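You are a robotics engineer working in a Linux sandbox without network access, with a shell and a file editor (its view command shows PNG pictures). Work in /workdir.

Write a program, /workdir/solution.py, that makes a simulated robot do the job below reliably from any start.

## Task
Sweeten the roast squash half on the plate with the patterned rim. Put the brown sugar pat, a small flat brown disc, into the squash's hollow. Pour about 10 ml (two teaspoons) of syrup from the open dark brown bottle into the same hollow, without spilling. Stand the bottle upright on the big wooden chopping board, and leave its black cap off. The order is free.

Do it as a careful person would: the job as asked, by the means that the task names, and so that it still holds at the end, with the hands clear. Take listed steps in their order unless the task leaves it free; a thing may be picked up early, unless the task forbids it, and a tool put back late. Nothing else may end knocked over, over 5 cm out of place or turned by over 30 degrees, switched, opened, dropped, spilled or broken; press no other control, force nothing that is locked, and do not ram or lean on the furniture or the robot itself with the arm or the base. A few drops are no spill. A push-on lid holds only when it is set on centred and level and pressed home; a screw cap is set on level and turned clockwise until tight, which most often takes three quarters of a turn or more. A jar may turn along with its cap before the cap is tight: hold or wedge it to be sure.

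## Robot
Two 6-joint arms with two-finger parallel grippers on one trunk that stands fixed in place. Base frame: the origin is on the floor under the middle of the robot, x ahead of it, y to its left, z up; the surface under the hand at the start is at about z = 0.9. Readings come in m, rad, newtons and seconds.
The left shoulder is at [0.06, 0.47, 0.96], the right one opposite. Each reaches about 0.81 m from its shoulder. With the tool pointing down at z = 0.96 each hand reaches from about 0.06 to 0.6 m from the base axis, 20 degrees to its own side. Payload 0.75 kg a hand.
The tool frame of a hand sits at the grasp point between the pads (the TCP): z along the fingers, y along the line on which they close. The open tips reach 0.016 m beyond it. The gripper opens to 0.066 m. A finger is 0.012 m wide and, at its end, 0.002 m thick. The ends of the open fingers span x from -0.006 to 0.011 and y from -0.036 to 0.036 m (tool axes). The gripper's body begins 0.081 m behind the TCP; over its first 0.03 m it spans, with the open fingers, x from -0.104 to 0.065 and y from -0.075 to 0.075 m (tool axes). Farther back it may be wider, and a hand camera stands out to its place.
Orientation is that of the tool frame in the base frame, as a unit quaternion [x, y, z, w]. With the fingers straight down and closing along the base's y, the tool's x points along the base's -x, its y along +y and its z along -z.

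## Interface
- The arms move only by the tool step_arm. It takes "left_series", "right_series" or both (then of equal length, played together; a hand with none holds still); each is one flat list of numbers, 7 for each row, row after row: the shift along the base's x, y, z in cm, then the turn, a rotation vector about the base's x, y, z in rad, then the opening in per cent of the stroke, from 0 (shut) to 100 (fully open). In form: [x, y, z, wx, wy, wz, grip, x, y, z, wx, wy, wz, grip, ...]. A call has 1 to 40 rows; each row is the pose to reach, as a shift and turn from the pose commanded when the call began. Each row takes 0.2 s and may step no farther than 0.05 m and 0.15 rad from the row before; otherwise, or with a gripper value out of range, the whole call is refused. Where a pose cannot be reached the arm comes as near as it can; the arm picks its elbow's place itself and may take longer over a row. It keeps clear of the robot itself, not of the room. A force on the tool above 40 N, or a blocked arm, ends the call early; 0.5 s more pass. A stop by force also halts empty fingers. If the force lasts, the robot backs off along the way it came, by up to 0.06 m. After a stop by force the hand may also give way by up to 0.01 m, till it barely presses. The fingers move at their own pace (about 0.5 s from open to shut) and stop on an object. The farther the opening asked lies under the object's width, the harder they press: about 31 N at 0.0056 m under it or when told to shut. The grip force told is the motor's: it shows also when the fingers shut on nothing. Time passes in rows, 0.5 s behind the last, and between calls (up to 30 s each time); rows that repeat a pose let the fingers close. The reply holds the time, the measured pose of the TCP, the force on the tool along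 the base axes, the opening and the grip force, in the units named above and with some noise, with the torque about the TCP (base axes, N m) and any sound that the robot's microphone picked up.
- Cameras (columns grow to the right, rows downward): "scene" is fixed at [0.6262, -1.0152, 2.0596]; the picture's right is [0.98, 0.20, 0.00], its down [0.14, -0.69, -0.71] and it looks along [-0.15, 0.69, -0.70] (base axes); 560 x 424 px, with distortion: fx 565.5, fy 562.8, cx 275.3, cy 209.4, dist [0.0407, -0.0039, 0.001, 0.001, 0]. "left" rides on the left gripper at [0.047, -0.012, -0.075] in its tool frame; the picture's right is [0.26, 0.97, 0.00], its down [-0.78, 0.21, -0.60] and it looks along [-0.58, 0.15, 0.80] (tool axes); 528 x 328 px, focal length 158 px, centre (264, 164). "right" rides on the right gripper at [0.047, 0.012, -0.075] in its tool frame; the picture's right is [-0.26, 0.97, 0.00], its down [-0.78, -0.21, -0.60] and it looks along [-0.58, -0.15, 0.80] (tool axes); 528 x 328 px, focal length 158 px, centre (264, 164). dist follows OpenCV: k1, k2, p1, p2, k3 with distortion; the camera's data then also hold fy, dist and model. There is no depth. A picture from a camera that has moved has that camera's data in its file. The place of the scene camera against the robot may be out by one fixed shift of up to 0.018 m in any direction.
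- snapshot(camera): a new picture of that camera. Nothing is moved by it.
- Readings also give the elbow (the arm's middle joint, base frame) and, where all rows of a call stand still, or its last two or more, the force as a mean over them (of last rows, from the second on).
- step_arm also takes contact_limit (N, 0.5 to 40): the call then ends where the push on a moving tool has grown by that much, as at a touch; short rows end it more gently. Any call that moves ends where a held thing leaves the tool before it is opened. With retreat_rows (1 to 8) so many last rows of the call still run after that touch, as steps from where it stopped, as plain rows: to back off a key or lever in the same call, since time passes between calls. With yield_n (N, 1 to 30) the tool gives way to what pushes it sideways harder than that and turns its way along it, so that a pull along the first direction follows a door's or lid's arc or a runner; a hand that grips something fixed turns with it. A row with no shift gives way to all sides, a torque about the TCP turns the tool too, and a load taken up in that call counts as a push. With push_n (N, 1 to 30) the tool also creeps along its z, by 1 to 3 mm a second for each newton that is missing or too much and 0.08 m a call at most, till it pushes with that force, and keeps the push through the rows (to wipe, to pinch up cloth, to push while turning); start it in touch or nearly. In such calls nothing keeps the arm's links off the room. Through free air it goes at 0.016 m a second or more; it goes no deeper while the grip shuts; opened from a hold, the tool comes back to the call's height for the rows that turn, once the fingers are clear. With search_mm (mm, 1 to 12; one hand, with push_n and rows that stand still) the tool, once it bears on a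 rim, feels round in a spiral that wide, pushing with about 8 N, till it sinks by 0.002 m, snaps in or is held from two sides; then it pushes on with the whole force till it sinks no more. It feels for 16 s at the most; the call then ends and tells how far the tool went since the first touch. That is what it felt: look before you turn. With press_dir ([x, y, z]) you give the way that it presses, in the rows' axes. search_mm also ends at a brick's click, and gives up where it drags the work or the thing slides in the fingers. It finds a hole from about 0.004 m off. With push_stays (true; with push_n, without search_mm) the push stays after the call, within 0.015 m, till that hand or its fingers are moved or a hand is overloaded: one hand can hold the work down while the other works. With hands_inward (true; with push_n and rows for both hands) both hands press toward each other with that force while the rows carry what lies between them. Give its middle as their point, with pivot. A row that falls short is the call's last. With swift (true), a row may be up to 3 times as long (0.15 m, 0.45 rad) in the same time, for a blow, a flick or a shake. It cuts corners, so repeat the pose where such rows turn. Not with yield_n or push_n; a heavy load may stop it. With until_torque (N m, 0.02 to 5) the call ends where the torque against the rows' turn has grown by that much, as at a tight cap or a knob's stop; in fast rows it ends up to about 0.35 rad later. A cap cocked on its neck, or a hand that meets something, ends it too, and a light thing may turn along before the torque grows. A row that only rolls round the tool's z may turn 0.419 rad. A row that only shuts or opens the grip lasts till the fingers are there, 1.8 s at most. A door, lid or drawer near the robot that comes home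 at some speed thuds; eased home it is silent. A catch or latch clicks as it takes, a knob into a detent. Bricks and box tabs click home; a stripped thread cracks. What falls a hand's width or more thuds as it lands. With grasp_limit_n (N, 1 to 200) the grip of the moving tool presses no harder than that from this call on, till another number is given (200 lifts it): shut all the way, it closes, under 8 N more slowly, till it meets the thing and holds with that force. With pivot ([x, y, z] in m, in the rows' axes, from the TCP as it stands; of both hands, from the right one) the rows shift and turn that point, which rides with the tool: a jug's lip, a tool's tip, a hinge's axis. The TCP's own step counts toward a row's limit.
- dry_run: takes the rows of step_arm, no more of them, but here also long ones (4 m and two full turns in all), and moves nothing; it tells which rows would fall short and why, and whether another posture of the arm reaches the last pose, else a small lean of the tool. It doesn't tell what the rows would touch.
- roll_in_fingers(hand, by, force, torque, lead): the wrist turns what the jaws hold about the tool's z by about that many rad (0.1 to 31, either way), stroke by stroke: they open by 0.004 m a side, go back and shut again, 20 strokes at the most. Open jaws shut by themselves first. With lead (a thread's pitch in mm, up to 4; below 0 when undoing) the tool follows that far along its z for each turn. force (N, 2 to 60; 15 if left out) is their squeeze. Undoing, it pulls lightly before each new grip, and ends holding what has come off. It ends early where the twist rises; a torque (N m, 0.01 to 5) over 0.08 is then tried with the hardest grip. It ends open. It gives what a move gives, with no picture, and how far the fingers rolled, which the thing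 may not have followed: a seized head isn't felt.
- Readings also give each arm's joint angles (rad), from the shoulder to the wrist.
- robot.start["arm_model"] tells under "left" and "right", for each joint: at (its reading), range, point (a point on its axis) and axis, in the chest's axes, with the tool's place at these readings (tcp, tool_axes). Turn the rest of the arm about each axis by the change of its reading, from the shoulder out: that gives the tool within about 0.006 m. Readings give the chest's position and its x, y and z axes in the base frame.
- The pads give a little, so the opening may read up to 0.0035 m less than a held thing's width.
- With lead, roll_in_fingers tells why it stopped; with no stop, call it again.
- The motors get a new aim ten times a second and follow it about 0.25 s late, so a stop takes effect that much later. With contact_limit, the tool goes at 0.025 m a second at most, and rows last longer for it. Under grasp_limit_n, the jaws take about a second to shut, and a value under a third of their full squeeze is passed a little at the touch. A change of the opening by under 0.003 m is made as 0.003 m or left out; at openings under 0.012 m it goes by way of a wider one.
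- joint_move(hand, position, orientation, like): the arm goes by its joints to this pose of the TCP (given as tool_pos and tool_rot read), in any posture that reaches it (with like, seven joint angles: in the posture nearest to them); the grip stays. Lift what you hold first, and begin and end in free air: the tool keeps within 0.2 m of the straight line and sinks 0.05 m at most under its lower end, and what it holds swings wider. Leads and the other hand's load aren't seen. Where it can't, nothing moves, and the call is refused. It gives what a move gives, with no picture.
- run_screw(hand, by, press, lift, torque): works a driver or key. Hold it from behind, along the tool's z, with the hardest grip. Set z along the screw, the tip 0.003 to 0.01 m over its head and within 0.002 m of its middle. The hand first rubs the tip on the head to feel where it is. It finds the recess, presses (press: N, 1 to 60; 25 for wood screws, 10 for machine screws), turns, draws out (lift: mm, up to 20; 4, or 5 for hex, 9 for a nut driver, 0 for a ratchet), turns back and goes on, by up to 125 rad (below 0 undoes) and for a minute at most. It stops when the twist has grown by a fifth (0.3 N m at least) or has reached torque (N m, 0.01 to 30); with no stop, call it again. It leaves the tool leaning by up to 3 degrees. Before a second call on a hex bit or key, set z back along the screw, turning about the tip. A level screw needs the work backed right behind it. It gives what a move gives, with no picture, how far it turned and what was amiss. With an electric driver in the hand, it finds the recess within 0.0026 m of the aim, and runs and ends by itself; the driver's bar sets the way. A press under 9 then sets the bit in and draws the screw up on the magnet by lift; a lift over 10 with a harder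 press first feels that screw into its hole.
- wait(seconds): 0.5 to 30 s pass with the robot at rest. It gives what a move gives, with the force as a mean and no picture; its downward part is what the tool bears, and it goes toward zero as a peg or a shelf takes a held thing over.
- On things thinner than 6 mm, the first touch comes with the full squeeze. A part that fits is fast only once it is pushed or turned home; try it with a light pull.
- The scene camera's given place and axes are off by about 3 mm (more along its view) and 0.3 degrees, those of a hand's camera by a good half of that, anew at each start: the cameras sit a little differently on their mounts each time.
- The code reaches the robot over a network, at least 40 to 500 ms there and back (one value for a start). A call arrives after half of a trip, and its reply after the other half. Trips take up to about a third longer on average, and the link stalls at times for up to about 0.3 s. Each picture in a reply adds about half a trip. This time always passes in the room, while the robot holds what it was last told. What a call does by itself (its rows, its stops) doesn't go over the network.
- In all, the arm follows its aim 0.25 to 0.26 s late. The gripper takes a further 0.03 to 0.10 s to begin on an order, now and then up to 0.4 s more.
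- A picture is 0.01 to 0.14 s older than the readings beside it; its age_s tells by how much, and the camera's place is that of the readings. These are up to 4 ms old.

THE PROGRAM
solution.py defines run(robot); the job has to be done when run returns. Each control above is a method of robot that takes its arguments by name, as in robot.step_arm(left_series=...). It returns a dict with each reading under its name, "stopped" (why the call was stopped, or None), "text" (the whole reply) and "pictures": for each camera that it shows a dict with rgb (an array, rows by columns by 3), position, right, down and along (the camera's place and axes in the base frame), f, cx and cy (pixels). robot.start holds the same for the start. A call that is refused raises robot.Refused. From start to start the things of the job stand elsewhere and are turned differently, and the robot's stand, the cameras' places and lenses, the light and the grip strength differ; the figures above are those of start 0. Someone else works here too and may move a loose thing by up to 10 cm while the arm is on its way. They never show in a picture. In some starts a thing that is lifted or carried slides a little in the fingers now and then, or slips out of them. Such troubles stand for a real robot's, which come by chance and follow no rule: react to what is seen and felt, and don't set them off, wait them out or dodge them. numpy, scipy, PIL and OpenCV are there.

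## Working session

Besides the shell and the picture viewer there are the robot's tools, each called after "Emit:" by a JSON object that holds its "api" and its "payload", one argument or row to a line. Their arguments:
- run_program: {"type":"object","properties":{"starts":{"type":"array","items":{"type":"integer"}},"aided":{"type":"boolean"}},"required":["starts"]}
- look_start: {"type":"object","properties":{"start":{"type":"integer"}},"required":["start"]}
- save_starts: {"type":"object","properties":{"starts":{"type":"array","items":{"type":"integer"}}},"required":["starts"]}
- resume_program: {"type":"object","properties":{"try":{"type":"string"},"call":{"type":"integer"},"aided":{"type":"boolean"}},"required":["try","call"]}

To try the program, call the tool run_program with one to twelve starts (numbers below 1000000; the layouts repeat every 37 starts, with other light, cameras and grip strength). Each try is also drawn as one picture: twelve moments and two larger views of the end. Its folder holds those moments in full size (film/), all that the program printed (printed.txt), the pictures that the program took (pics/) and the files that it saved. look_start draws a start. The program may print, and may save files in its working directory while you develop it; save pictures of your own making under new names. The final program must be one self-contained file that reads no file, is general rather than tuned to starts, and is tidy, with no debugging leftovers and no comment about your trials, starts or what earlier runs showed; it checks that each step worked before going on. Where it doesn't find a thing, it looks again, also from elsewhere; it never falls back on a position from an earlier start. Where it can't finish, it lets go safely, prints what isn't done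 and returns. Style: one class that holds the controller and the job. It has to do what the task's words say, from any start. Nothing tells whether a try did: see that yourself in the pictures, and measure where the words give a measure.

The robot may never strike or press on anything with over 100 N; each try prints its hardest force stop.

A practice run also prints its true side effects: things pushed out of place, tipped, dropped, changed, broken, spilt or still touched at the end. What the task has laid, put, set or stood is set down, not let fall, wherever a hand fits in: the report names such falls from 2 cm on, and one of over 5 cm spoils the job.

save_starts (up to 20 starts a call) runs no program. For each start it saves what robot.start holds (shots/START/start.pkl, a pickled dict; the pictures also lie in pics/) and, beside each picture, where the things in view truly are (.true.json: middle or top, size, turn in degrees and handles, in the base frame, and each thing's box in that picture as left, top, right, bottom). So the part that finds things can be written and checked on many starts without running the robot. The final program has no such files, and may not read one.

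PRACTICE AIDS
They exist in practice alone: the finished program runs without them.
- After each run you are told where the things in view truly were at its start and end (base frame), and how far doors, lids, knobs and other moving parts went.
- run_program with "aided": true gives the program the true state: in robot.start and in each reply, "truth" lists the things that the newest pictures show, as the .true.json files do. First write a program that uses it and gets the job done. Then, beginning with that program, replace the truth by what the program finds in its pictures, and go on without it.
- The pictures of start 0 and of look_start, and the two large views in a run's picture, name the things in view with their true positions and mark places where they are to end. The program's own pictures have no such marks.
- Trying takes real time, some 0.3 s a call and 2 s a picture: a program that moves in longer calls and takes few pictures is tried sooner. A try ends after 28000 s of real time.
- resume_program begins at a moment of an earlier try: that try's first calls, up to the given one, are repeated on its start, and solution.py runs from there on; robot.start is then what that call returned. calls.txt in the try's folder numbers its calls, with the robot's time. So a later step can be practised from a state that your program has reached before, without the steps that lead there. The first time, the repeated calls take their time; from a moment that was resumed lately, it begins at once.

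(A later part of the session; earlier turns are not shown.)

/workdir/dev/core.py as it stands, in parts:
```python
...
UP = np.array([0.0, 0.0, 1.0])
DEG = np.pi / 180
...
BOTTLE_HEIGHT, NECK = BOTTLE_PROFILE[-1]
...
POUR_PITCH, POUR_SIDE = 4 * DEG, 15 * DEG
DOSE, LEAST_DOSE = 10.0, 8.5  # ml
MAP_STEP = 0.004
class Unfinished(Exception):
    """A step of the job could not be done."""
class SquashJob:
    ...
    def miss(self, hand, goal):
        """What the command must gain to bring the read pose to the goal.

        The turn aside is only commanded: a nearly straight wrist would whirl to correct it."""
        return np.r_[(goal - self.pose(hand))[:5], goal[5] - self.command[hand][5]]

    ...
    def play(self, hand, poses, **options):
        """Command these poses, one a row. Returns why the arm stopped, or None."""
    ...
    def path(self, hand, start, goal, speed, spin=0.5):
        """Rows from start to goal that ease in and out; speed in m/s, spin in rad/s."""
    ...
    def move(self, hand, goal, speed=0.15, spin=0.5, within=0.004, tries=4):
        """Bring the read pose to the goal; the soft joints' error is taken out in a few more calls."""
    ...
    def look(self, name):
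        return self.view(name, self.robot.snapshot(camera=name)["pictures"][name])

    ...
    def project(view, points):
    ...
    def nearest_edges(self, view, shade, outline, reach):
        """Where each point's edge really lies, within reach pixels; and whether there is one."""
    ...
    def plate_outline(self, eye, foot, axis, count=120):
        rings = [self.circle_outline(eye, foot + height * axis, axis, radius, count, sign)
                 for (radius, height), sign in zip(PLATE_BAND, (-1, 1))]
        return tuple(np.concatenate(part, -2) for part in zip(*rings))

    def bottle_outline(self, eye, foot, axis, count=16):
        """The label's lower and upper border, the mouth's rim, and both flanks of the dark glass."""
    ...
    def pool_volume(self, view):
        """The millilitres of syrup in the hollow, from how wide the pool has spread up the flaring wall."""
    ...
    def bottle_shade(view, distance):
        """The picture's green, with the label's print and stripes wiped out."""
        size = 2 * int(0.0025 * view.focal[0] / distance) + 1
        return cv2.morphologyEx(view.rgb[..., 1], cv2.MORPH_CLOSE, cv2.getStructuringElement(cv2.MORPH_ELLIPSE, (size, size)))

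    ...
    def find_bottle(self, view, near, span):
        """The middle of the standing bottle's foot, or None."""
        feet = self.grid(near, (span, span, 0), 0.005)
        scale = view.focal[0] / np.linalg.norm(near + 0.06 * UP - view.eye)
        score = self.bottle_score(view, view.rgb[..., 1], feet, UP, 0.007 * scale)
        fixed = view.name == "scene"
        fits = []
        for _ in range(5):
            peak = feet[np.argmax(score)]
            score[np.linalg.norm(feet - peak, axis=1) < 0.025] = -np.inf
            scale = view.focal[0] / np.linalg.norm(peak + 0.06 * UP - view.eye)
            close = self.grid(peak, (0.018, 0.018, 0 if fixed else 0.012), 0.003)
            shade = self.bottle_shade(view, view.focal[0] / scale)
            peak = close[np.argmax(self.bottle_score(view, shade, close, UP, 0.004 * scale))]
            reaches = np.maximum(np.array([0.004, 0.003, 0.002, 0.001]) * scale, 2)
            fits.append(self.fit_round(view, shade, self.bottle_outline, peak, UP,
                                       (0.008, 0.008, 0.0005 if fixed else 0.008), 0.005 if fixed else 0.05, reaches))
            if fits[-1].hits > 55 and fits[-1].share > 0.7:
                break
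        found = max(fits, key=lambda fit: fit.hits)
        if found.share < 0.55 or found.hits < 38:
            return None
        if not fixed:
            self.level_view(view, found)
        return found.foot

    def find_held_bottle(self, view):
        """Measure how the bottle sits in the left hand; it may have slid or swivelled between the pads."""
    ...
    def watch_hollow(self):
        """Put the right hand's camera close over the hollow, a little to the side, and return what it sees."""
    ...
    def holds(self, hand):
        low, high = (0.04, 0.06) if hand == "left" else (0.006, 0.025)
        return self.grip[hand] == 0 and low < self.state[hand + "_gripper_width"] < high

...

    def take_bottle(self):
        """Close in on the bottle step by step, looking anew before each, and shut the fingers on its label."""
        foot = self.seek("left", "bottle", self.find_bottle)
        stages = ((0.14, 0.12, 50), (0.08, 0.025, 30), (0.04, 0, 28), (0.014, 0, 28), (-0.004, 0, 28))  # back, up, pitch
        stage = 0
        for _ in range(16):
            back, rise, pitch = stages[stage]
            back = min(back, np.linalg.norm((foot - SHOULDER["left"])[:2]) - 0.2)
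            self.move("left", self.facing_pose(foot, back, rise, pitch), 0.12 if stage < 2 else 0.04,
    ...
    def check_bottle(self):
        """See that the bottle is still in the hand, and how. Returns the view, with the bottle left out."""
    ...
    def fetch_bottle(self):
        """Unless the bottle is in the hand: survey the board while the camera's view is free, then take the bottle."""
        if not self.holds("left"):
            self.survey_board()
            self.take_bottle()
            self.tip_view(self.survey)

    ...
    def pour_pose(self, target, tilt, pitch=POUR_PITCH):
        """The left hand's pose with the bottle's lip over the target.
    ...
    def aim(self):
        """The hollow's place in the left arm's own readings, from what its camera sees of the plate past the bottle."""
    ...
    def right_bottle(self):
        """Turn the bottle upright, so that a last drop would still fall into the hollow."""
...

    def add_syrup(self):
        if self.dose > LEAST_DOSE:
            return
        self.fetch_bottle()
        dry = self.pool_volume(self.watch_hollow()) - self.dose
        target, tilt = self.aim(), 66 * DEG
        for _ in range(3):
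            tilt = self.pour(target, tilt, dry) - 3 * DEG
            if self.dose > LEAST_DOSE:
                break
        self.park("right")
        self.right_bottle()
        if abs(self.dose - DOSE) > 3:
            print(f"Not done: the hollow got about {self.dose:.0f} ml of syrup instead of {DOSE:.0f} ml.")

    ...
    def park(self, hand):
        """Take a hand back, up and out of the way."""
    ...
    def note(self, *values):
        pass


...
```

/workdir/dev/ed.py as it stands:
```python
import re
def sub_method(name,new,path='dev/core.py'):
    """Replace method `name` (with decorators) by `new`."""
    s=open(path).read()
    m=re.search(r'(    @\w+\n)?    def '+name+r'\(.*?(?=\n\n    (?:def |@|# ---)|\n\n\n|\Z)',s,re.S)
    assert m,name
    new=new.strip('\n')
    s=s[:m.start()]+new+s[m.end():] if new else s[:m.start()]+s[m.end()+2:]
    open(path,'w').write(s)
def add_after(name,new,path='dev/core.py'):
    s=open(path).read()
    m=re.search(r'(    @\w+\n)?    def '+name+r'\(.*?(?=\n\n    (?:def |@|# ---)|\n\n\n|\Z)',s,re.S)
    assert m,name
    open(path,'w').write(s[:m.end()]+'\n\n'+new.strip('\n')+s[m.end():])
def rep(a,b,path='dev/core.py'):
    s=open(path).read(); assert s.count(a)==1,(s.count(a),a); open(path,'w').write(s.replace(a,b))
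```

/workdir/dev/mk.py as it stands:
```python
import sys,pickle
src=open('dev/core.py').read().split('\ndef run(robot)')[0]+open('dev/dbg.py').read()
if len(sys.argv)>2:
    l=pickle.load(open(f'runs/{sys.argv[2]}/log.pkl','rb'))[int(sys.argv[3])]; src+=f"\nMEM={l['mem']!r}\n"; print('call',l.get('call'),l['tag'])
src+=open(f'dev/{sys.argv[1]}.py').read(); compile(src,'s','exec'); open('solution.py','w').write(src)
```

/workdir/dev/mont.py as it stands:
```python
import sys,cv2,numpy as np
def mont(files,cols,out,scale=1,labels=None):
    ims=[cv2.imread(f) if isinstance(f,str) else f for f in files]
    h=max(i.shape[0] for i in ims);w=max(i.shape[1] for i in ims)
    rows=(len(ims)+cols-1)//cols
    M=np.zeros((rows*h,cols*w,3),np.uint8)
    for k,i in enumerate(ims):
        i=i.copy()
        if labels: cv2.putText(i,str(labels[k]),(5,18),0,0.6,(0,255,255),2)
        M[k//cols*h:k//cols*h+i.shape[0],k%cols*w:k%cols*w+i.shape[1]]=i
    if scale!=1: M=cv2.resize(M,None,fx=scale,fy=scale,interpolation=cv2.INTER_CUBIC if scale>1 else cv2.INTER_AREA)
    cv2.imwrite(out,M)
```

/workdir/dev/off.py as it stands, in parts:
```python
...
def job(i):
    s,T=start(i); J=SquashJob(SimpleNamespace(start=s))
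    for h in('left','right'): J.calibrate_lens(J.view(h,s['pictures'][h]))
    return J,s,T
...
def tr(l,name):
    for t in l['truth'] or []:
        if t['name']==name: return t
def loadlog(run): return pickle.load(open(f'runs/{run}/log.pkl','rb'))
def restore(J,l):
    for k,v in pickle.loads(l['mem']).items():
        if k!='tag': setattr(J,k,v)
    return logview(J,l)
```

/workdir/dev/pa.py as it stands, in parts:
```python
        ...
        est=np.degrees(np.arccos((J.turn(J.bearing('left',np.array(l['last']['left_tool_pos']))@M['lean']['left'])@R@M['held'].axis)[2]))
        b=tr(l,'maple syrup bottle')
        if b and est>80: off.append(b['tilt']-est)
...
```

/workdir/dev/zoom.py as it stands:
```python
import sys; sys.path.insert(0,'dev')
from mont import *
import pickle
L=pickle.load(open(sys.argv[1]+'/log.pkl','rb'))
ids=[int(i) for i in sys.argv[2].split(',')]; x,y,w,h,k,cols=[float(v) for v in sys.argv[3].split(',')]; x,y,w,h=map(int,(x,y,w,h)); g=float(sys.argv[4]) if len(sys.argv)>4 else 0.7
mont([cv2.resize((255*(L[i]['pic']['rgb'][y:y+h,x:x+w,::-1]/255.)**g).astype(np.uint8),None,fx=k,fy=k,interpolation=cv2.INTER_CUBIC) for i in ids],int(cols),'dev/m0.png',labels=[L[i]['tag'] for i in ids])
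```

```bash
cd /workdir && for d in runs/029* runs/030* runs/033* runs/036*; do echo "$d $(grep -h '] held ' $d/notes.txt | python3 -c "
import sys,re,numpy as np
o=[]
for l in sys.stdin:
    a=re.findall(r'\[([^\[\]]*)\]',l); f=np.array(a[1].split(),float); x=np.array(a[2].split(),float); s=l.split('held ')[1].split()
    o.append('%d,%d,%d/%d(%s)'%(*np.round(f*1000),np.round(np.degrees(np.arctan2(-x[2],-x[0]))),s[1]))
print(' '.join(o))")"; done | cut -c1-200; grep -E "bottle|TROUBLE" runs/036_start16/notes.txt | cut -c1-150
```

```text
runs/029_start12 46,-1,20/30(48) 47,0,19/29(60) 46,1,20/30(50) 46,-1,19/29(53) 47,0,18/28(60)
runs/029_start13 47,0,19/28(48) 51,1,15/27(57) 51,1,16/27(44) 50,1,17/29(45) 51,1,15/27(49)
runs/029_start19 71,0,30/30(44) 71,0,30/30(48) 71,1,30/30(44) 71,0,30/30(50) 72,0,29/30(41) 79,0,23/30(28) 78,0,25/31(33)
runs/029_start3 47,2,19/30(39) 48,0,18/29(54) 48,0,18/29(51) 50,0,17/30(51) 49,2,19/31(52) 51,2,20/35(50) 55,1,23/36(47) 58,2,20/31(44) 60,2,24/35(40) 58,1,26/39(45)
runs/029_start5 47,0,18/29(44) 47,1,18/29(58) 47,1,18/29(51) 47,1,18/29(47) 47,2,18/29(53)
runs/030_start12 49,-1,18/31(45) 52,-1,18/32(48) 52,-1,18/31(47) 51,0,19/32(42) 52,1,19/32(53)
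runs/030_start19 44,-1,20/31(44) 45,1,19/30(50) 46,1,18/29(49) 45,0,19/30(49) 46,-1,18/30(50)
runs/030_start3 50,1,16/25(42) 48,1,19/28(56) 47,1,19/29(48) 48,0,21/35(38) 51,2,17/29(55)
runs/033_start1 46,1,21/29(44) 48,0,19/27(52) 46,2,21/29(53) 58,-1,23/33(48) 57,0,23/34(48)
runs/033_start2 48,0,16/27(45) 48,1,18/28(58) 48,1,18/28(53) 46,0,20/30(48) 47,2,19/29(50)
runs/033_start4 47,0,20/28(48) 48,0,20/28(52) 48,0,19/27(50) 47,1,20/28(44) 51,0,21/27(57)
runs/033_start6 46,0,20/30(41) 48,2,18/28(47) 47,1,20/30(48) 48,0,18/28(43) 47,1,20/30(39) 47,1,20/31(41) 47,0,20/30(38)
runs/033_start7 46,0,18/29(54) 46,1,19/29(48) 47,2,18/28(47) 44,0,22/32(46) 46,1,19/29(51)
runs/033_start8 51,0,14/23(38) 47,0,18/28(51) 47,2,19/28(50) 46,2,19/29(45) 46,2,20/29(52)
runs/036_start10 48,0,18/28(43) 48,1,18/27(52) 48,3,18/27(49) 47,0,20/29(47) 47,0,19/29(48)
runs/036_start11 48,0,16/25(43) 45,0,20/30(52) 45,1,20/29(49) 45,0,20/30(48) 53,3,17/31(52)
runs/036_start14 47,0,17/28(49) 48,0,17/27(54) 48,1,17/26(48) 50,1,18/32(41) 53,-1,14/28(50)
runs/036_start15 46,1,19/29(48) 46,1,20/30(55) 45,0,21/31(46) 44,0,22/32(46) 45,0,21/31(54)
runs/036_start16 47,0,18/27(47) 47,1,19/27(48) 48,0,18/26(44) 44,0,22/31(52) 47,1,19/27(47)
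runs/036_start9 46,0,19/28(46) 46,0,20/28(50) 47,0,19/27(48) 46,0,20/29(40) 44,-1,22/30(51)
[67.7 c48 p18] bottle 0 [0.3774 0.2452 0.9036] [-0.0191  0.0073  0.0038] 0.0052 [1.4434 0.2866 0.    ]
[74.4 c54 p19] bottle 1 [0.3749 0.2483 0.9068] [ 0.0014 -0.0039 -0.0047] 0.0024 [ 0.962  -0.1118  0.    ]
[78.1 c57 p20] bottle 2 [0.372  0.2486 0.9064] [ 0.003  -0.0002  0.0007] 0.0015 [1.2515 2.1218 0.    ]
[80.2 c59 p21] bottle 3 [0.3716 0.2491 0.9068] [-0.0002 -0.001  -0.0003] 0.0009 [1.3204 2.4407 0.    ]
[82.7 c61 p22] TROUBLE add_syrup ['the bottle was lost from sight']
[110.2 c76 p25] bottle 0 [0.3756 0.2467 0.9024] [-0.0111  0.0086 -0.0082] 0.0011 [1.312 1.203 0.   ]
[114.1 c79 p26] bottle 1 [0.3742 0.247  0.9079] [ 0.0009 -0.0003 -0.0062] 0.0003 [ 1.1711 -0.6888  0.    ]
[118.0 c82 p27] bottle 2 [0.3721 0.2491 0.9062] [ 0.002  -0.0008  0.0013] 0.0005 [1.1577 1.9616 0.    ]
[120.4 c84 p28] bottle 3 [0.3716 0.2491 0.9067] [ 0.0008 -0.0011 -0.0013] 0.0005 [1.2737 2.4285 0.    ]
[122.9 c86 p29] bottle 4 [0.3709 0.2491 0.9072] [-0.0001 -0.0006 -0.0006] 0.0005 [1.2064 2.4838 0.    ]
```

```bash
cd /workdir && cat > /tmp/t1.py <<'EOF'
import sys; sys.path.insert(0,'dev')
from off import *
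import glob
J,s,T=job(16)
old=J.fit_round
def fr(*a):
    f=old(*a); print('   fit',np.round(f.foot,3),np.round(f.axis,2),round(f.share,2),f.hits,end=';'); return f
J.fit_round=fr
for r,i,foot in (('036_start16',22,[0.3716,0.2491,0.9068]),('036_start16',29,[0.3716,0.2491,0.9068])):
    L=loadlog(r); v=restore(J,L[i]); print(J.find_bottle(v,np.array(foot),0.02))
L=loadlog('037_start16'); v=restore(J,L[0]); t=time.time(); print(J.held, J.find_held_bottle(v),J.held,time.time()-t)
EOF
python3 /tmp/t1.py; python3 dev/zoom.py runs/036_start16 21,22,29 0,0,528,328,1,3 0.7
```

```text
   fit [0.371 0.249 0.907] [ 0. -0.  1.] 0.53 40;   fit [0.371 0.249 0.907] [ 0. -0.  1.] 0.52 39;   fit [0.376 0.241 0.913] [-0.02  0.06  1.  ] 0.56 41;   fit [0.371 0.249 0.907] [ 0. -0.  1.] 0.51 38;   fit [0.371 0.249 0.907] [ 0. -0.  1.] 0.53 40;[0.37570816 0.24383434 0.91247137]
   fit [0.371 0.249 0.907] [-0. -0.  1.] 0.56 42;   fit [0.371 0.249 0.907] [-0.  0.  1.] 0.55 41;   fit [0.377 0.242 0.913] [-0.02  0.06  1.  ] 0.55 41;   fit [0.371 0.249 0.907] [ 0. -0.  1.] 0.55 41;   fit [0.371 0.249 0.907] [-0. -0.  1.] 0.55 41;[0.37090946 0.24912429 0.90721173]
   fit [0.532 0.024 1.038] [-0.87 -0.49 -0.04] 0.71 54;   fit [0.532 0.024 1.038] [-0.87 -0.5  -0.04] 0.7 53;   fit [0.529 0.029 1.041] [-0.82 -0.57 -0.1 ] 0.52 42;   fit [0.532 0.023 1.038] [-0.87 -0.49 -0.04] 0.67 51;   fit [0.525 0.04  1.039] [-0.73 -0.67 -0.07] 0.36 29;namespace(foot=array([ 0.04773672, -0.00014629,  0.01763055]), axis=array([-0.8952023 ,  0.02021446, -0.4451242 ])) True namespace(foot=array([0.04693936, 0.00014556, 0.01874055]), axis=array([-0.88709758,  0.01068027, -0.46138771])) 0.7866573333740234
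```

View /workdir/dev/m0.png

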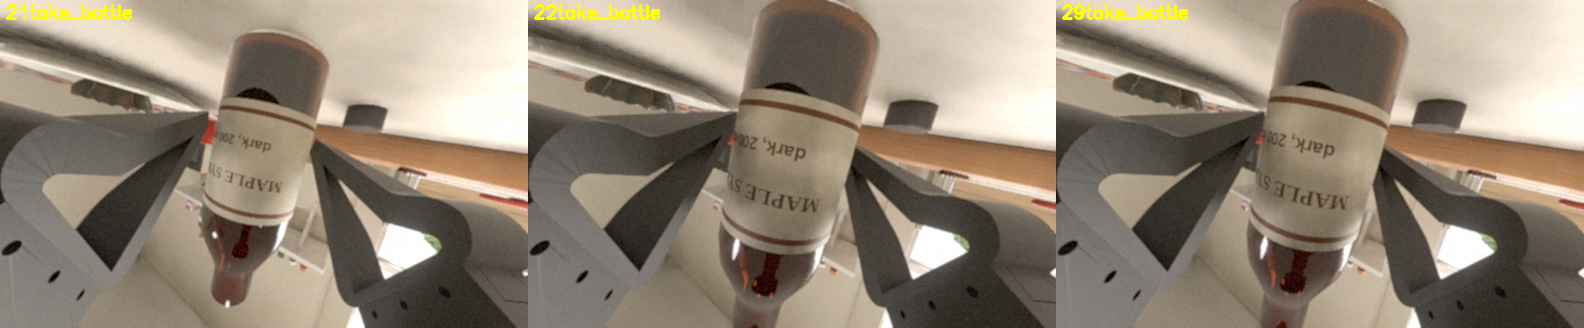

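```bash
cd /workdir && cat > /tmp/t1.py <<'EOF'
import sys; sys.path.insert(0,'dev')
from off import *
J,s,T=job(16); ims=[]
for r,i in (('036_start16',22),('036_start9',None),('036_start15',None)):
    L=loadlog(r)
    if i is None: i=[k for k,l in enumerate(L) if 'take_bottle' in l['tag']][-1]
    v=restore(J,L[i]); t=tr(L[i],'maple syrup bottle'); near=np.r_[t['centre'][:2],0.905]
    J.level_view=lambda v,f:setattr(J,'f',f)
    J.find_bottle(v,near,0.02); f=J.f; sh=J.bottle_shade(v,np.linalg.norm(f.foot+0.06*UP-v.eye))
    o=J.bottle_outline(v.eye,f.foot,f.axis); tg,ac,seen,found=J.nearest_edges(v,sh,o,2); px=J.project(v,o[0]); k=1.7
    im=cv2.resize(np.repeat((255*(sh/255)**.7).astype(np.uint8)[...,None],3,2),None,fx=k,fy=k)
    for p,q,a,b in zip(px,tg,seen,found): cv2.circle(im,tuple(((p+.5)*k).astype(int)),2,(255,0,0) if not a else (0,0,255) if not b else (0,255,0) if np.linalg.norm(p-q)<2 else (0,255,255),-1)
    ims.append(im[:,200:700]); print(f.share,f.hits)
cv2.imwrite('dev/m0.png',np.concatenate(ims,1))
EOF
python3 /tmp/t1.py
```

```text
0.56 42
0.6962025316455697 55
0.6623376623376623 51
```

View /workdir/dev/m0.png

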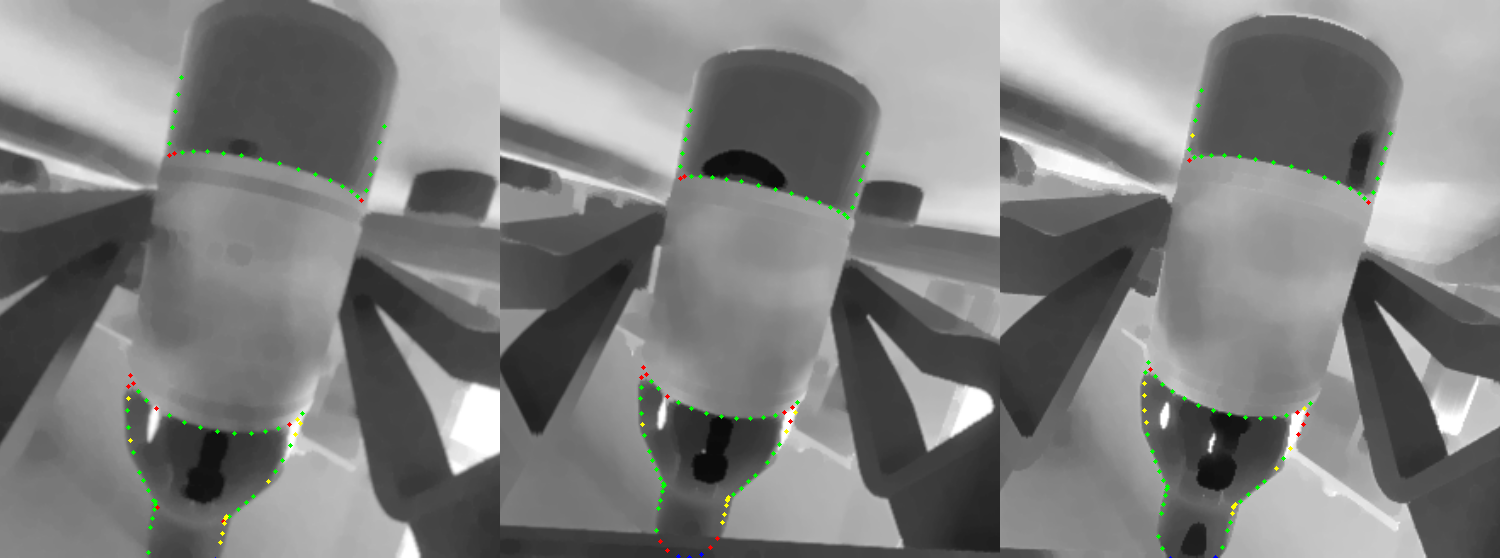

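```bash
cd /workdir && cat > /tmp/e3.py <<'EOF'
import sys; sys.path.insert(0,'dev')
from ed import *
rep('''        found = max(fits, key=lambda fit: fit.hits)
        if found.share < 0.55 or found.hits < 38:
''','''        found = max(fits, key=lambda fit: fit.hits - 100 * np.linalg.norm(fit.axis - UP))
        proof = 1 if span > 0.03 else 0.75  # less is needed where the place is known already
        if found.share < 0.55 * proof or found.hits < 38 * proof:
''')
sub_method('pour','''    def follow_slide(self):
        """Take up how the bottle now sits in the hand, if it has slid by more than the camera's doubt."""
        before = self.held
        self.find_held_bottle(self.look("left"))
        if np.linalg.norm(self.held.foot - before.foot + BOTTLE_HEIGHT * (self.held.axis - before.axis)) < 0.01:
            self.held = before

    def pour(self, target, dry):
        """Tip the bottle in short dips, each a little deeper, and measure the pool between them.

        Tilted slowly, syrup may dam up at the lip and then gush; a dip lets out a spoon's tip at a time. With nothing
        poured the pool would measure dry."""
        tilt = FIRST_TILT
        rest = self.pour_pose(target, tilt + DIP[0])
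        self.move("left", rest, 0.05, 0.25, within=0.003)
        trim = self.command["left"] - rest
        while self.dose < DOSE - 0.7:
            if tilt > LAST_TILT:
                raise Unfinished("no more syrup comes out of the bottle")
            poses = [self.pour_pose(target, tilt + back) for back in DIP]
            if np.linalg.norm((poses[0] - rest)[:3]) > 0.015:
                self.move("left", poses[0], 0.05, 0.25, within=0.003)
            stopped = self.play("left", [pose + trim for pose in poses])
            rest = poses[-1]
            trim[:3] += 0.5 * self.miss("left", rest)[:3]
            gain = self.pool_volume(self.look("right")) - dry - self.dose
            self.dose += gain
            self.note("pour", tilt / DEG, self.dose)
            if stopped or not self.holds("left"):
                raise Unfinished(stopped or "the bottle slipped out of the fingers")
            wanted = min(DOSE - 0.2 - self.dose, 2)
            tilt += DEG * np.clip((wanted - 0.67 * max(gain, 0)) / 1.2, -2, 2)
            self.follow_slide()
        self.dose = self.pool_volume(self.look("right")) - dry
        self.note("poured", self.dose)
''')
sub_method('add_syrup','''    def add_syrup(self):
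        if self.dose > LEAST_DOSE:
            return
        self.fetch_bottle()
        dry = self.pool_volume(self.watch_hollow()) - self.dose
        self.pour(self.aim(), dry)
        self.park("right")
        self.right_bottle()
        if abs(self.dose - DOSE) > 3:
            print(f"Not done: the hollow got about {self.dose:.0f} ml of syrup instead of {DOSE:.0f} ml.")
''')
rep('''DOSE, LEAST_DOSE''','''FIRST_TILT, LAST_TILT = 70 * DEG, 106 * DEG
DIP = np.array([-12, -8, -4, 0, 0, 0, -4, -8, -12]) * DEG  # row by row, from its deepest tilt
DOSE, LEAST_DOSE''')
EOF
python3 /tmp/e3.py && python3 dev/mk.py full
```

```text
(no output)
```

Emit:
{"api": "run_program", "payload": {
  "starts": [10,15,16,17,18],
  "aided": true
}}

```text
start 10: the program ran to its end; ended at 308 s after 176 calls; force stops 0; side effects: none; picture: runs/040_start10/film.png
truly, at the start (base frame, m): brown sugar pat middle [0.497, -0.253, 0.905], turned -150.0 degrees; squash top [0.41, -0.05, 0.919], turned -90.0 degrees; maple syrup bottle middle [0.434, 0.199, 0.975], turned 38.0 degrees; roast squash half middle [0.406, -0.057, 0.927], turned -90.0 degrees; butcher block board middle [0.774, 0.483, 0.919], turned -90.0 degrees; patterned plate middle [0.41, -0.05, 0.913], turned -90.0 degrees; syrup bottle cap middle [0.45, 0.3, 0.909], turned -90.0 degrees; steel vanilla cup middle [0.615, 0.232, 0.953], turned -90.0 degrees; cinnamon stick middle [0.603, 0.387, 0.942], turned -148.0 degrees; mug middle [0.66, -0.11, 0.947], turned 110.0 degrees
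truly, at the end (base frame, m): squash top [0.41, -0.05, 0.919], turned -90.0 degrees; maple syrup bottle middle [0.694, 0.499, 1.013], turned 76.0 degrees; roast squash half middle [0.406, -0.057, 0.927], turned -90.0 degrees; butcher block board middle [0.774, 0.483, 0.919], turned -90.0 degrees; syrup bottle cap middle [0.45, 0.3, 0.909], turned -90.0 degrees; spice grater middle [0.576, 0.575, 0.947], turned -93.0 degrees; cinnamon stick middle [0.603, 0.387, 0.942], turned -148.0 degrees; steel vanilla cup middle [0.615, 0.232, 0.953], turned -90.0 degrees; patterned plate middle [0.41, -0.05, 0.913], turned -90.0 degrees
truly, parts that move: top baking cabinet drawer slides from 0 (shut) to 475 (open) mm: 0 at the start, 0 to 0 on the way, 0 at the end; toaster oven door turns from 0 (shut) to 88 (open) degrees: -0 at the start, -0 to -0 on the way, -0 at the end; dial turns from 0 (shut) to 355 (open) degrees: 0 at the start, 0 to 0 on the way, 0 at the end; kitchen scale tare button slides from 0 (shut) to 2 (open) mm: -0 at the start, -0 to -0 on the way, -0 at the end; mill crank turns from 0 (shut) to 360 (open) degrees: 0 at the start, 0 to 0 on the way, 0 at the end; pepper mill plunger slides from 0 (shut) to 16 (open) mm: -0 at the start, -0 to -0 on the way, -0 at the end

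start 15: the program ran to its end; ended at 242 s after 173 calls; force stops 0; side effects: none; picture: runs/040_start15/film.png
truly, at the start (base frame, m): brown sugar pat middle [0.318, -0.444, 0.905], turned -70.0 degrees; squash top [0.41, -0.15, 0.919], turned -90.0 degrees; maple syrup bottle middle [0.432, 0.124, 0.975], turned 66.0 degrees; roast squash half middle [0.406, -0.157, 0.927], turned -90.0 degrees; butcher block board middle [0.819, 0.409, 0.919], turned 176.0 degrees; patterned plate middle [0.41, -0.15, 0.913], turned -90.0 degrees; syrup bottle cap middle [0.45, 0.2, 0.909], turned -90.0 degrees; cinnamon stick middle [0.546, 0.235, 0.942], turned 170.0 degrees; cinnamon stick middle [0.55, 0.254, 0.942], turned 175.0 degrees; cinnamon stick middle [0.554, 0.272, 0.942], turned -180.0 degrees; whole nutmeg middle [0.555, 0.334, 0.949], turned 164.0 degrees; nutmeg dish middle [0.556, 0.346, 0.949], turned 176.0 degrees; whole nutmeg middle [0.557, 0.357, 0.949], turned -176.0 degrees
truly, at the end (base frame, m): squash top [0.409, -0.15, 0.919], turned -90.0 degrees; maple syrup bottle middle [0.697, 0.464, 1.013], turned 109.0 degrees; roast squash half middle [0.405, -0.157, 0.927], turned -90.0 degrees; butcher block board middle [0.819, 0.409, 0.919], turned 176.0 degrees; tasting spoon middle [0.567, 0.47, 0.945], turned -91.0 degrees; whole nutmeg middle [0.557, 0.357, 0.949], turned -176.0 degrees; nutmeg dish middle [0.556, 0.346, 0.949], turned 176.0 degrees; whole nutmeg middle [0.555, 0.334, 0.949], turned 164.0 degrees; steel vanilla cup middle [0.579, 0.585, 0.953], turned 176.0 degrees; patterned plate middle [0.41, -0.15, 0.913], turned -90.0 degrees; cinnamon stick middle [0.554, 0.272, 0.942], turned -180.0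 degrees; cinnamon stick middle [0.55, 0.254, 0.942], turned 175.0 degrees; cinnamon stick middle [0.546, 0.235, 0.942], turned 170.0 degrees; syrup bottle cap middle [0.45, 0.2, 0.909], turned -90.0 degrees; top baking cabinet drawer middle [0.477, -0.52, 0.779], slid to 0.0 (shut 0.0, open 0.475)
truly, parts that move: top baking cabinet drawer slides from 0 (shut) to 475 (open) mm: 0 at the start, 0 to 0 on the way, 0 at the end; dial turns from 0 (shut) to 355 (open) degrees: 0 at the start, 0 to 0 on the way, 0 at the end; kitchen scale tare button slides from 0 (shut) to 2 (open) mm: -0 at the start, -0 to -0 on the way, -0 at the end; mill crank turns from 0 (shut) to 360 (open) degrees: 0 at the start, 0 to 0 on the way, 0 at the end; mill hatch turns from 0 (shut) to 40 (open) degrees: 0 at the start, 0 to 0 on the way, 0 at the end

start 16: the program ran to its end; ended at 255 s after 164 calls; force stops 0; side effects: none; picture: runs/040_start16/film.png
truly, at the start (base frame, m): brown sugar pat middle [0.465, -0.287, 0.905], turned 77.0 degrees; squash top [0.41, -0.05, 0.919], turned -90.0 degrees; maple syrup bottle middle [0.372, 0.25, 0.975], turned -89.0 degrees; roast squash half middle [0.406, -0.057, 0.927], turned -90.0 degrees; butcher block board middle [0.774, 0.483, 0.919], turned -90.0 degrees; patterned plate middle [0.41, -0.05, 0.913], turned -90.0 degrees; syrup bottle cap middle [0.45, 0.3, 0.909], turned -90.0 degrees; steel vanilla cup middle [0.615, 0.232, 0.953], turned -90.0 degrees; top baking cabinet drawer middle [0.477, -0.42, 0.779], slid to 0.0 (shut 0.0, open 0.475)
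truly, at the end (base frame, m): squash top [0.41, -0.05, 0.919], turned -90.0 degrees; maple syrup bottle middle [0.704, 0.487, 1.013], turned -51.0 degrees; roast squash half middle [0.406, -0.057, 0.927], turned -90.0 degrees; butcher block board middle [0.774, 0.483, 0.919], turned -90.0 degrees; syrup bottle cap middle [0.45, 0.3, 0.909], turned -90.0 degrees; spice grater middle [0.576, 0.575, 0.947], turned -93.0 degrees; cinnamon stick middle [0.603, 0.387, 0.942], turned -148.0 degrees; steel vanilla cup middle [0.615, 0.232, 0.953], turned -90.0 degrees; patterned plate middle [0.41, -0.05, 0.913], turned -90.0 degrees
truly, parts that move: top baking cabinet drawer slides from 0 (shut) to 475 (open) mm: 0 at the start, 0 to 0 on the way, 0 at the end; toaster oven door turns from 0 (shut) to 88 (open) degrees: -0 at the start, -0 to -0 on the way, -0 at the end; second baking cabinet drawer slides from 0 (shut) to 475 (open) mm: 0 at the start, 0 to 0 on the way, 0 at the end; third baking cabinet drawer slides from 0 (shut) to 475 (open) mm: 0 at the start, 0 to 0 on the way, 0 at the end; dial turns from 0 (shut) to 355 (open) degrees: 0 at the start, 0 to 0 on the way, 0 at the end; kitchen scale tare button slides from 0 (shut) to 2 (open) mm: -0 at the start, -0 to -0 on the way, -0 at the end; mill crank turns from 0 (shut) to 360 (open) degrees: 0 at the start, 0 to 0 on the way, 0 at the end; pepper mill plunger slides from 0 (shut) to 16 (open) mm: -0 at the start, -0 to -0 on the way, -0 at the end

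start 17: the program ran to its end; ended at 287 s after 209 calls; force stops 0; side effects: none; picture: runs/040_start17/film.png
truly, at the start (base frame, m): brown sugar pat middle [0.321, -0.317, 0.905], turned 50.0 degrees; squash top [0.41, 0.0, 0.919], turned -90.0 degrees; maple syrup bottle middle [0.427, 0.267, 0.975], turned 152.0 degrees; roast squash half middle [0.406, -0.007, 0.927], turned -90.0 degrees; butcher block board middle [0.774, 0.533, 0.919], turned -90.0 degrees; patterned plate middle [0.41, 0.0, 0.913], turned -90.0 degrees; syrup bottle cap middle [0.45, 0.35, 0.909], turned -90.0 degrees; steel vanilla cup middle [0.615, 0.282, 0.953], turned -90.0 degrees; mug middle [0.66, -0.06, 0.947], turned 110.0 degrees; cinnamon stick middle [0.603, 0.437, 0.942], turned -148.0 degrees
truly, at the end (base frame, m): brown sugar pat middle [0.408, -0.001, 0.923], turned 73.0 degrees; squash top [0.41, 0.0, 0.919], turned -90.0 degrees; maple syrup bottle middle [0.699, 0.55, 1.013], turned -170.0 degrees; roast squash half middle [0.406, -0.007, 0.927], turned -90.0 degrees; butcher block board middle [0.774, 0.533, 0.919], turned -90.0 degrees; syrup bottle cap middle [0.45, 0.35, 0.909], turned -90.0 degrees; cinnamon stick middle [0.603, 0.437, 0.942], turned -148.0 degrees; spice grater middle [0.576, 0.625, 0.947], turned -93.0 degrees; steel vanilla cup middle [0.615, 0.282, 0.953], turned -90.0 degrees; top baking cabinet drawer middle [0.477, -0.37, 0.779], slid to 0.0 (shut 0.0, open 0.475)
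truly, parts that move: top baking cabinet drawer slides from 0 (shut) to 475 (open) mm: 0 at the start, 0 to 0 on the way, 0 at the end; second baking cabinet drawer slides from 0 (shut) to 475 (open) mm: 0 at the start, 0 to 0 on the way, 0 at the end; dial turns from 0 (shut) to 355 (open) degrees: 0 at the start, 0 to 0 on the way, 0 at the end; mill crank turns from 0 (shut) to 360 (open) degrees: 0 at the start, 0 to 0 on the way, 0 at the end; pepper mill plunger slides from 0 (shut) to 16 (open) mm: -0 at the start, -0 to -0 on the way, -0 at the end
Not done: the syrup is not poured (the bottle could not be aimed at the hollow).

start 18: the program ran to its end; ended at 207 s after 154 calls; force stops 0; side effects: none; picture: runs/040_start18/film.png
truly, at the start (base frame, m): brown sugar pat middle [0.462, -0.439, 0.905], turned 24.0 degrees; squash top [0.41, -0.15, 0.919], turned -90.0 degrees; maple syrup bottle middle [0.388, 0.117, 0.975], turned 53.0 degrees; roast squash half middle [0.406, -0.157, 0.927], turned -90.0 degrees; butcher block board middle [0.774, 0.383, 0.919], turned -90.0 degrees; patterned plate middle [0.41, -0.15, 0.913], turned -90.0 degrees; syrup bottle cap middle [0.45, 0.2, 0.909], turned -90.0 degrees; steel vanilla cup middle [0.615, 0.132, 0.953], turned -90.0 degrees; mug middle [0.66, -0.21, 0.947], turned 110.0 degrees; cinnamon stick middle [0.603, 0.287, 0.942], turned -148.0 degrees
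truly, at the end (base frame, m): squash top [0.41, -0.15, 0.919], turned -90.0 degrees; maple syrup bottle middle [0.708, 0.438, 1.013], turned 102.0 degrees; roast squash half middle [0.406, -0.157, 0.927], turned -90.0 degrees; butcher block board middle [0.774, 0.383, 0.919], turned -90.0 degrees; spice grater middle [0.577, 0.475, 0.947], turned -93.0 degrees; patterned plate middle [0.41, -0.15, 0.913], turned -90.0 degrees; cinnamon stick middle [0.603, 0.287, 0.942], turned -148.0 degrees; syrup bottle cap middle [0.45, 0.2, 0.909], turned -90.0 degrees; tongs middle [0.686, -0.321, 0.915], turned 0.0 degrees
truly, parts that move: top baking cabinet drawer slides from 0 (shut) to 475 (open) mm: 0 at the start, 0 to 0 on the way, 0 at the end; toaster oven door turns from 0 (shut) to 88 (open) degrees: -0 at the start, -0 to -0 on the way, -0 at the end; dial turns from 0 (shut) to 355 (open) degrees: 0 at the start, 0 to 0 on the way, 0 at the end; kitchen scale tare button slides from 0 (shut) to 2 (open) mm: -0 at the start, -0 to -0 on the way, -0 at the end; mill crank turns from 0 (shut) to 360 (open) degrees: 0 at the start, 0 to 0 on the way, 0 at the end; pepper mill plunger slides from 0 (shut) to 16 (open) mm: -0 at the start, -0 to -0 on the way, -0 at the end; mill hatch turns from 0 (shut) to 40 (open) degrees: 0 at the start, 0 to 0 on the way, 0 at the end
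```

```bash
cd /workdir && python3 dev/rp.py 040 2>&1 | cut -c1-330
```

```text
== runs/040_start10 
  pour 93.0:2.4 93.5:4.4 94.0:6.6 94.4:8.3 94.7:10.3 | noise [-0.06] => ['10.3165']
  shut ['0.0168 2.3'] patspot ['1.8575'] spot ['[0.7   0.486 0.938] 0.1064 0.1744 0.6402'] stands ['[0.7001 0.4918 0.9316] [0.7   0.486 0.938]']
  lip-hollow [ -4.  -2. 141.] tilt 82 83.2 lean [-2.6  0.7  0. ] aim ['[-0.0079 0.0019 -0.0038', '[-0.013 -0.0017 -0.0019']
  down 20 [ 0.0007 0.0014 -0.0018 -0.0187 -0.0116 0.0027] 0.012 [3.1, -1.2, 8.6] 8
  pat [([10, -12, 48], 3), ([0, 1, 50], 2), ([-2, 1, 11], 2), ([-3, 0, 4], 0), ([-3, 0, 4], 0)] held ['0.0007 0.0003 1.0 12'] straddle 1
  maxforce [(23, '33r'), (23, '35r')] stops []
== runs/040_start15 
  pour 89.8:0.6 90.9:2.6 91.5:5.1 91.8:7.6 92.0:9.3 | noise [-0.57] => ['9.2088']
  shut ['0.0203 4.4'] patspot ['1.7576'] spot ['[0.696 0.458 0.938] 0.1111 0.1944 0.6361'] stands ['[0.6986 0.4565 0.9415] [0.696 0.458 0.938]']
  lip-hollow [ -4.   8. 143.] tilt 80 79.9 lean [-2.6 -1.   0. ] aim ['[-0.0294 -0.0078 0.0009', '[-0.0254 -0.0082 -0.0015']
  down 18 [ 0.001 -0.0008 0.0098 -0.0263 -0.0007 0.0027] 0.012 [5.8, -2.2, 9.9] 8
  pat [([6, -2, 41], 0), ([-2, 1, 45], 1), ([-3, -2, 9], 1), ([-3, -2, 4], 0), ([-3, -2, 4], 0)] held ['0.0002 -0.0011 1.0 18'] straddle 4
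  maxforce [(26, '85l'), (28, '18r')] stops []
== runs/040_start16 
  pour 91.1:2.0 91.9:3.9 92.5:6.7 92.6:8.4 92.7:10.1 | noise [-0.19] => ['10.1693']
  shut ['0.0185 4.5'] patspot ['1.8837'] spot ['[0.704 0.49  0.938] 0.1088 0.1776 0.6443'] stands ['[0.7079 0.4903 0.9427] [0.704 0.49  0.938]']
  lip-hollow [ -3.   3. 144.] tilt 80 81.4 lean [ 2.1 -1.5  0. ] aim ['[-0.0128 0.0046 -0.0097', '[-0.01 0.0032 -0.0092']
  down 17 [ 0.0013 0.0001 0.0077 -0.0277 0.007 -0.0002] 0.012 [9.1, -2.4, 10.6] 8
  pat [([4, -1, 49], 1), ([0, 1, 9], 1), ([0, 2, 4], 0), ([0, 2, 4], 0)] held ['-0.0004 0.0007 0.375 6'] straddle 6
  maxforce [(21, '78l'), (23, '143l')] stops []
== runs/040_start17 Not done: the syrup is not poured (the bottle could not be aimed at the hollow).
  pour  | noise [0] => []
  shut ['0.0167 5.9'] patspot ['1.9253'] spot ['[0.696 0.542 0.938] 0.104 0.1767 0.6401'] stands ['[0.6983 0.5478 0.9423] [0.696 0.542 0.938]']
   [110.2 c101 p36] TROUBLE add_syrup ['the bottle could not be aimed at the hollow']
   [150.0 c124 p41] TROUBLE add_syrup ['the bottle could not be aimed at the hollow']
   [189.7 c147 p46] TROUBLE add_syrup ['the bottle could not be aimed at the hollow']
   [228.2 c169 p51] TROUBLE add_syrup ['the bottle could not be aimed at the hollow']
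  down 19 [ 0.001 0.0005 0.0125 -0.0232 0.0007 -0.0001] 0.012 [-3.7, -0.6, 10.1] 8
  pat [([5, -5, 44], 1), ([-2, -1, 10], 1), ([-2, -1, 4], 0), ([-2, -1, 4], 0), ([-2, -1, 4], 0)] held ['0.0014 0.0003 0.9286 13'] straddle 11
  maxforce [(24, '58r'), (24, '50r')] stops []
== runs/040_start18 
  pour 89.9:0.6 91.1:2.5 91.7:4.5 92.2:6.6 92.8:8.8 92.4:10.1 | noise [-0.25] => ['10.297']
  shut ['0.0166 5.0'] patspot ['1.8948'] spot ['[0.708 0.446 0.938] 0.0935 0.1632 0.6484'] stands ['[0.7086 0.4433 0.9405] [0.708 0.446 0.938]']
  lip-hollow [ -1.   6. 143.] tilt 81 80.5 lean [3.6 0.  0. ] aim ['[-0.0086 0.0038 -0.0052', '[-0.0049 0.0058 -0.007 ']
  down 16 [ 0.0009 -0.0001 0.009 -0.0217 0.0034 0.001 ] 0.012 [4.4, -0.2, 8.1] 8
  pat [([0, 1, 50], 1), ([-2, 0, 11], 1), ([-2, 0, 4], 0), ([-2, 0, 4], 0)] held ['0.0008 0.0004 0.75 9'] straddle 1
  maxforce [(21, '68l'), (23, '101l')] stops []
```

```bash
cd /workdir && grep -E "plate left|aim|bottle 4|held " runs/040_start17/notes.txt | head -14 | cut -c1-150; grep -hE "plate left" runs/040_start1[0568]/notes.txt runs/036_start14/notes.txt | cut -c1-120; cat > /tmp/t1.py <<'EOF'
import sys; sys.path.insert(0,'dev')
from off import *
J,s,T=job(17); ims=[];lab=[]
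for r,ids in (('040_start17',(33,34,35,36)),('036_start14',None)):
    L=loadlog(r)
    if ids is None: ids=[k for k,l in enumerate(L) if 'check_bottle' in l['tag']][1:3]
    for i in ids:
        v=restore(J,L[i]); J.look=lambda n:v; v=J.check_bottle()
        im=(255*(v.rgb[...,::-1]/255)**.7*(0.55+0.45*v.clear[...,None])).astype(np.uint8).copy()
        for p in J.project(v,J.plate_outline(v.eye,J.plate,UP)[0]): cv2.circle(im,tuple(np.clip(p,-99,999).astype(int)),1,(0,255,0),-1)
        ims.append(im); lab.append(L[i]['tag'])
mont(ims,3,'dev/m0.png',labels=lab)
EOF
python3 /tmp/t1.py
```

```text
[85.2 c83 p30] bottle 4 [0.419  0.2549 0.9113] [ 0.0021 -0.0001 -0.0015] 0.0009 [-0.1421  4.6334  0.    ]
[90.0 c87 p31] held 0.625 45 [ 0.0456 -0.0003  0.0185] [-0.8706  0.0045 -0.492 ]
[98.5 c92 p33] held 0.6623 51 [0.0487 0.0016 0.015 ] [-0.8997  0.0068 -0.4364]
[98.5 c92 p33] plate left [ 0.4233 -0.0286  0.899 ] 0.1176 10
[102.1 c95 p34] held 0.6579 50 [0.0476 0.0006 0.0163] [-0.8895  0.0112 -0.4567]
[102.1 c95 p34] plate left [0.4311 0.0053 0.8976] 0.1803 11
[106.0 c98 p35] held 0.6494 50 [0.0481 0.0008 0.0158] [-0.8941  0.0135 -0.4477]
[106.0 c98 p35] plate left [ 0.4278 -0.0473  0.9036] 0.2 12
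[110.2 c101 p36] held 0.6364 49 [0.048  0.0002 0.0157] [-0.893   0.0138 -0.4497]
[110.2 c101 p36] plate left [0.4259 0.0111 0.8983] 0.1525 9
[110.2 c101 p36] TROUBLE add_syrup ['the bottle could not be aimed at the hollow']
[138.8 c115 p38] held 0.7013 54 [0.0483 0.0016 0.0158] [-0.894  0.003 -0.448]
[138.8 c115 p38] plate left [ 0.4249 -0.0219  0.8949] 0.1685 15
[142.3 c118 p39] held 0.68 51 [0.0481 0.0001 0.0161] [-0.8907  0.0143 -0.4544]
[128.1 c80 p24] plate left [ 0.4168 -0.0619  0.9032] 0.8588 73
[132.9 c83 p25] plate left [ 0.4082 -0.0648  0.9054] 0.8182 45
[104.1 c82 p27] plate left [ 0.3782 -0.154   0.898 ] 0.7949 62
[107.5 c84 p28] plate left [ 0.3832 -0.1548  0.8961] 0.7547 40
[107.0 c75 p27] plate left [ 0.3936 -0.0459  0.894 ] 0.8028 57
[110.5 c77 p28] plate left [ 0.4011 -0.0474  0.8937] 0.8333 40
[80.5 c63 p22] plate left [ 0.3991 -0.1439  0.9005] 0.863 63
[84.3 c66 p23] plate left [ 0.4039 -0.141   0.8985] 0.84 42
[90.7 c72 p23] plate left [ 0.3975 -0.0008  0.9005] 0.8889 72
[94.7 c75 p24] plate left [ 0.402  -0.0051  0.8991] 0.82 41
```

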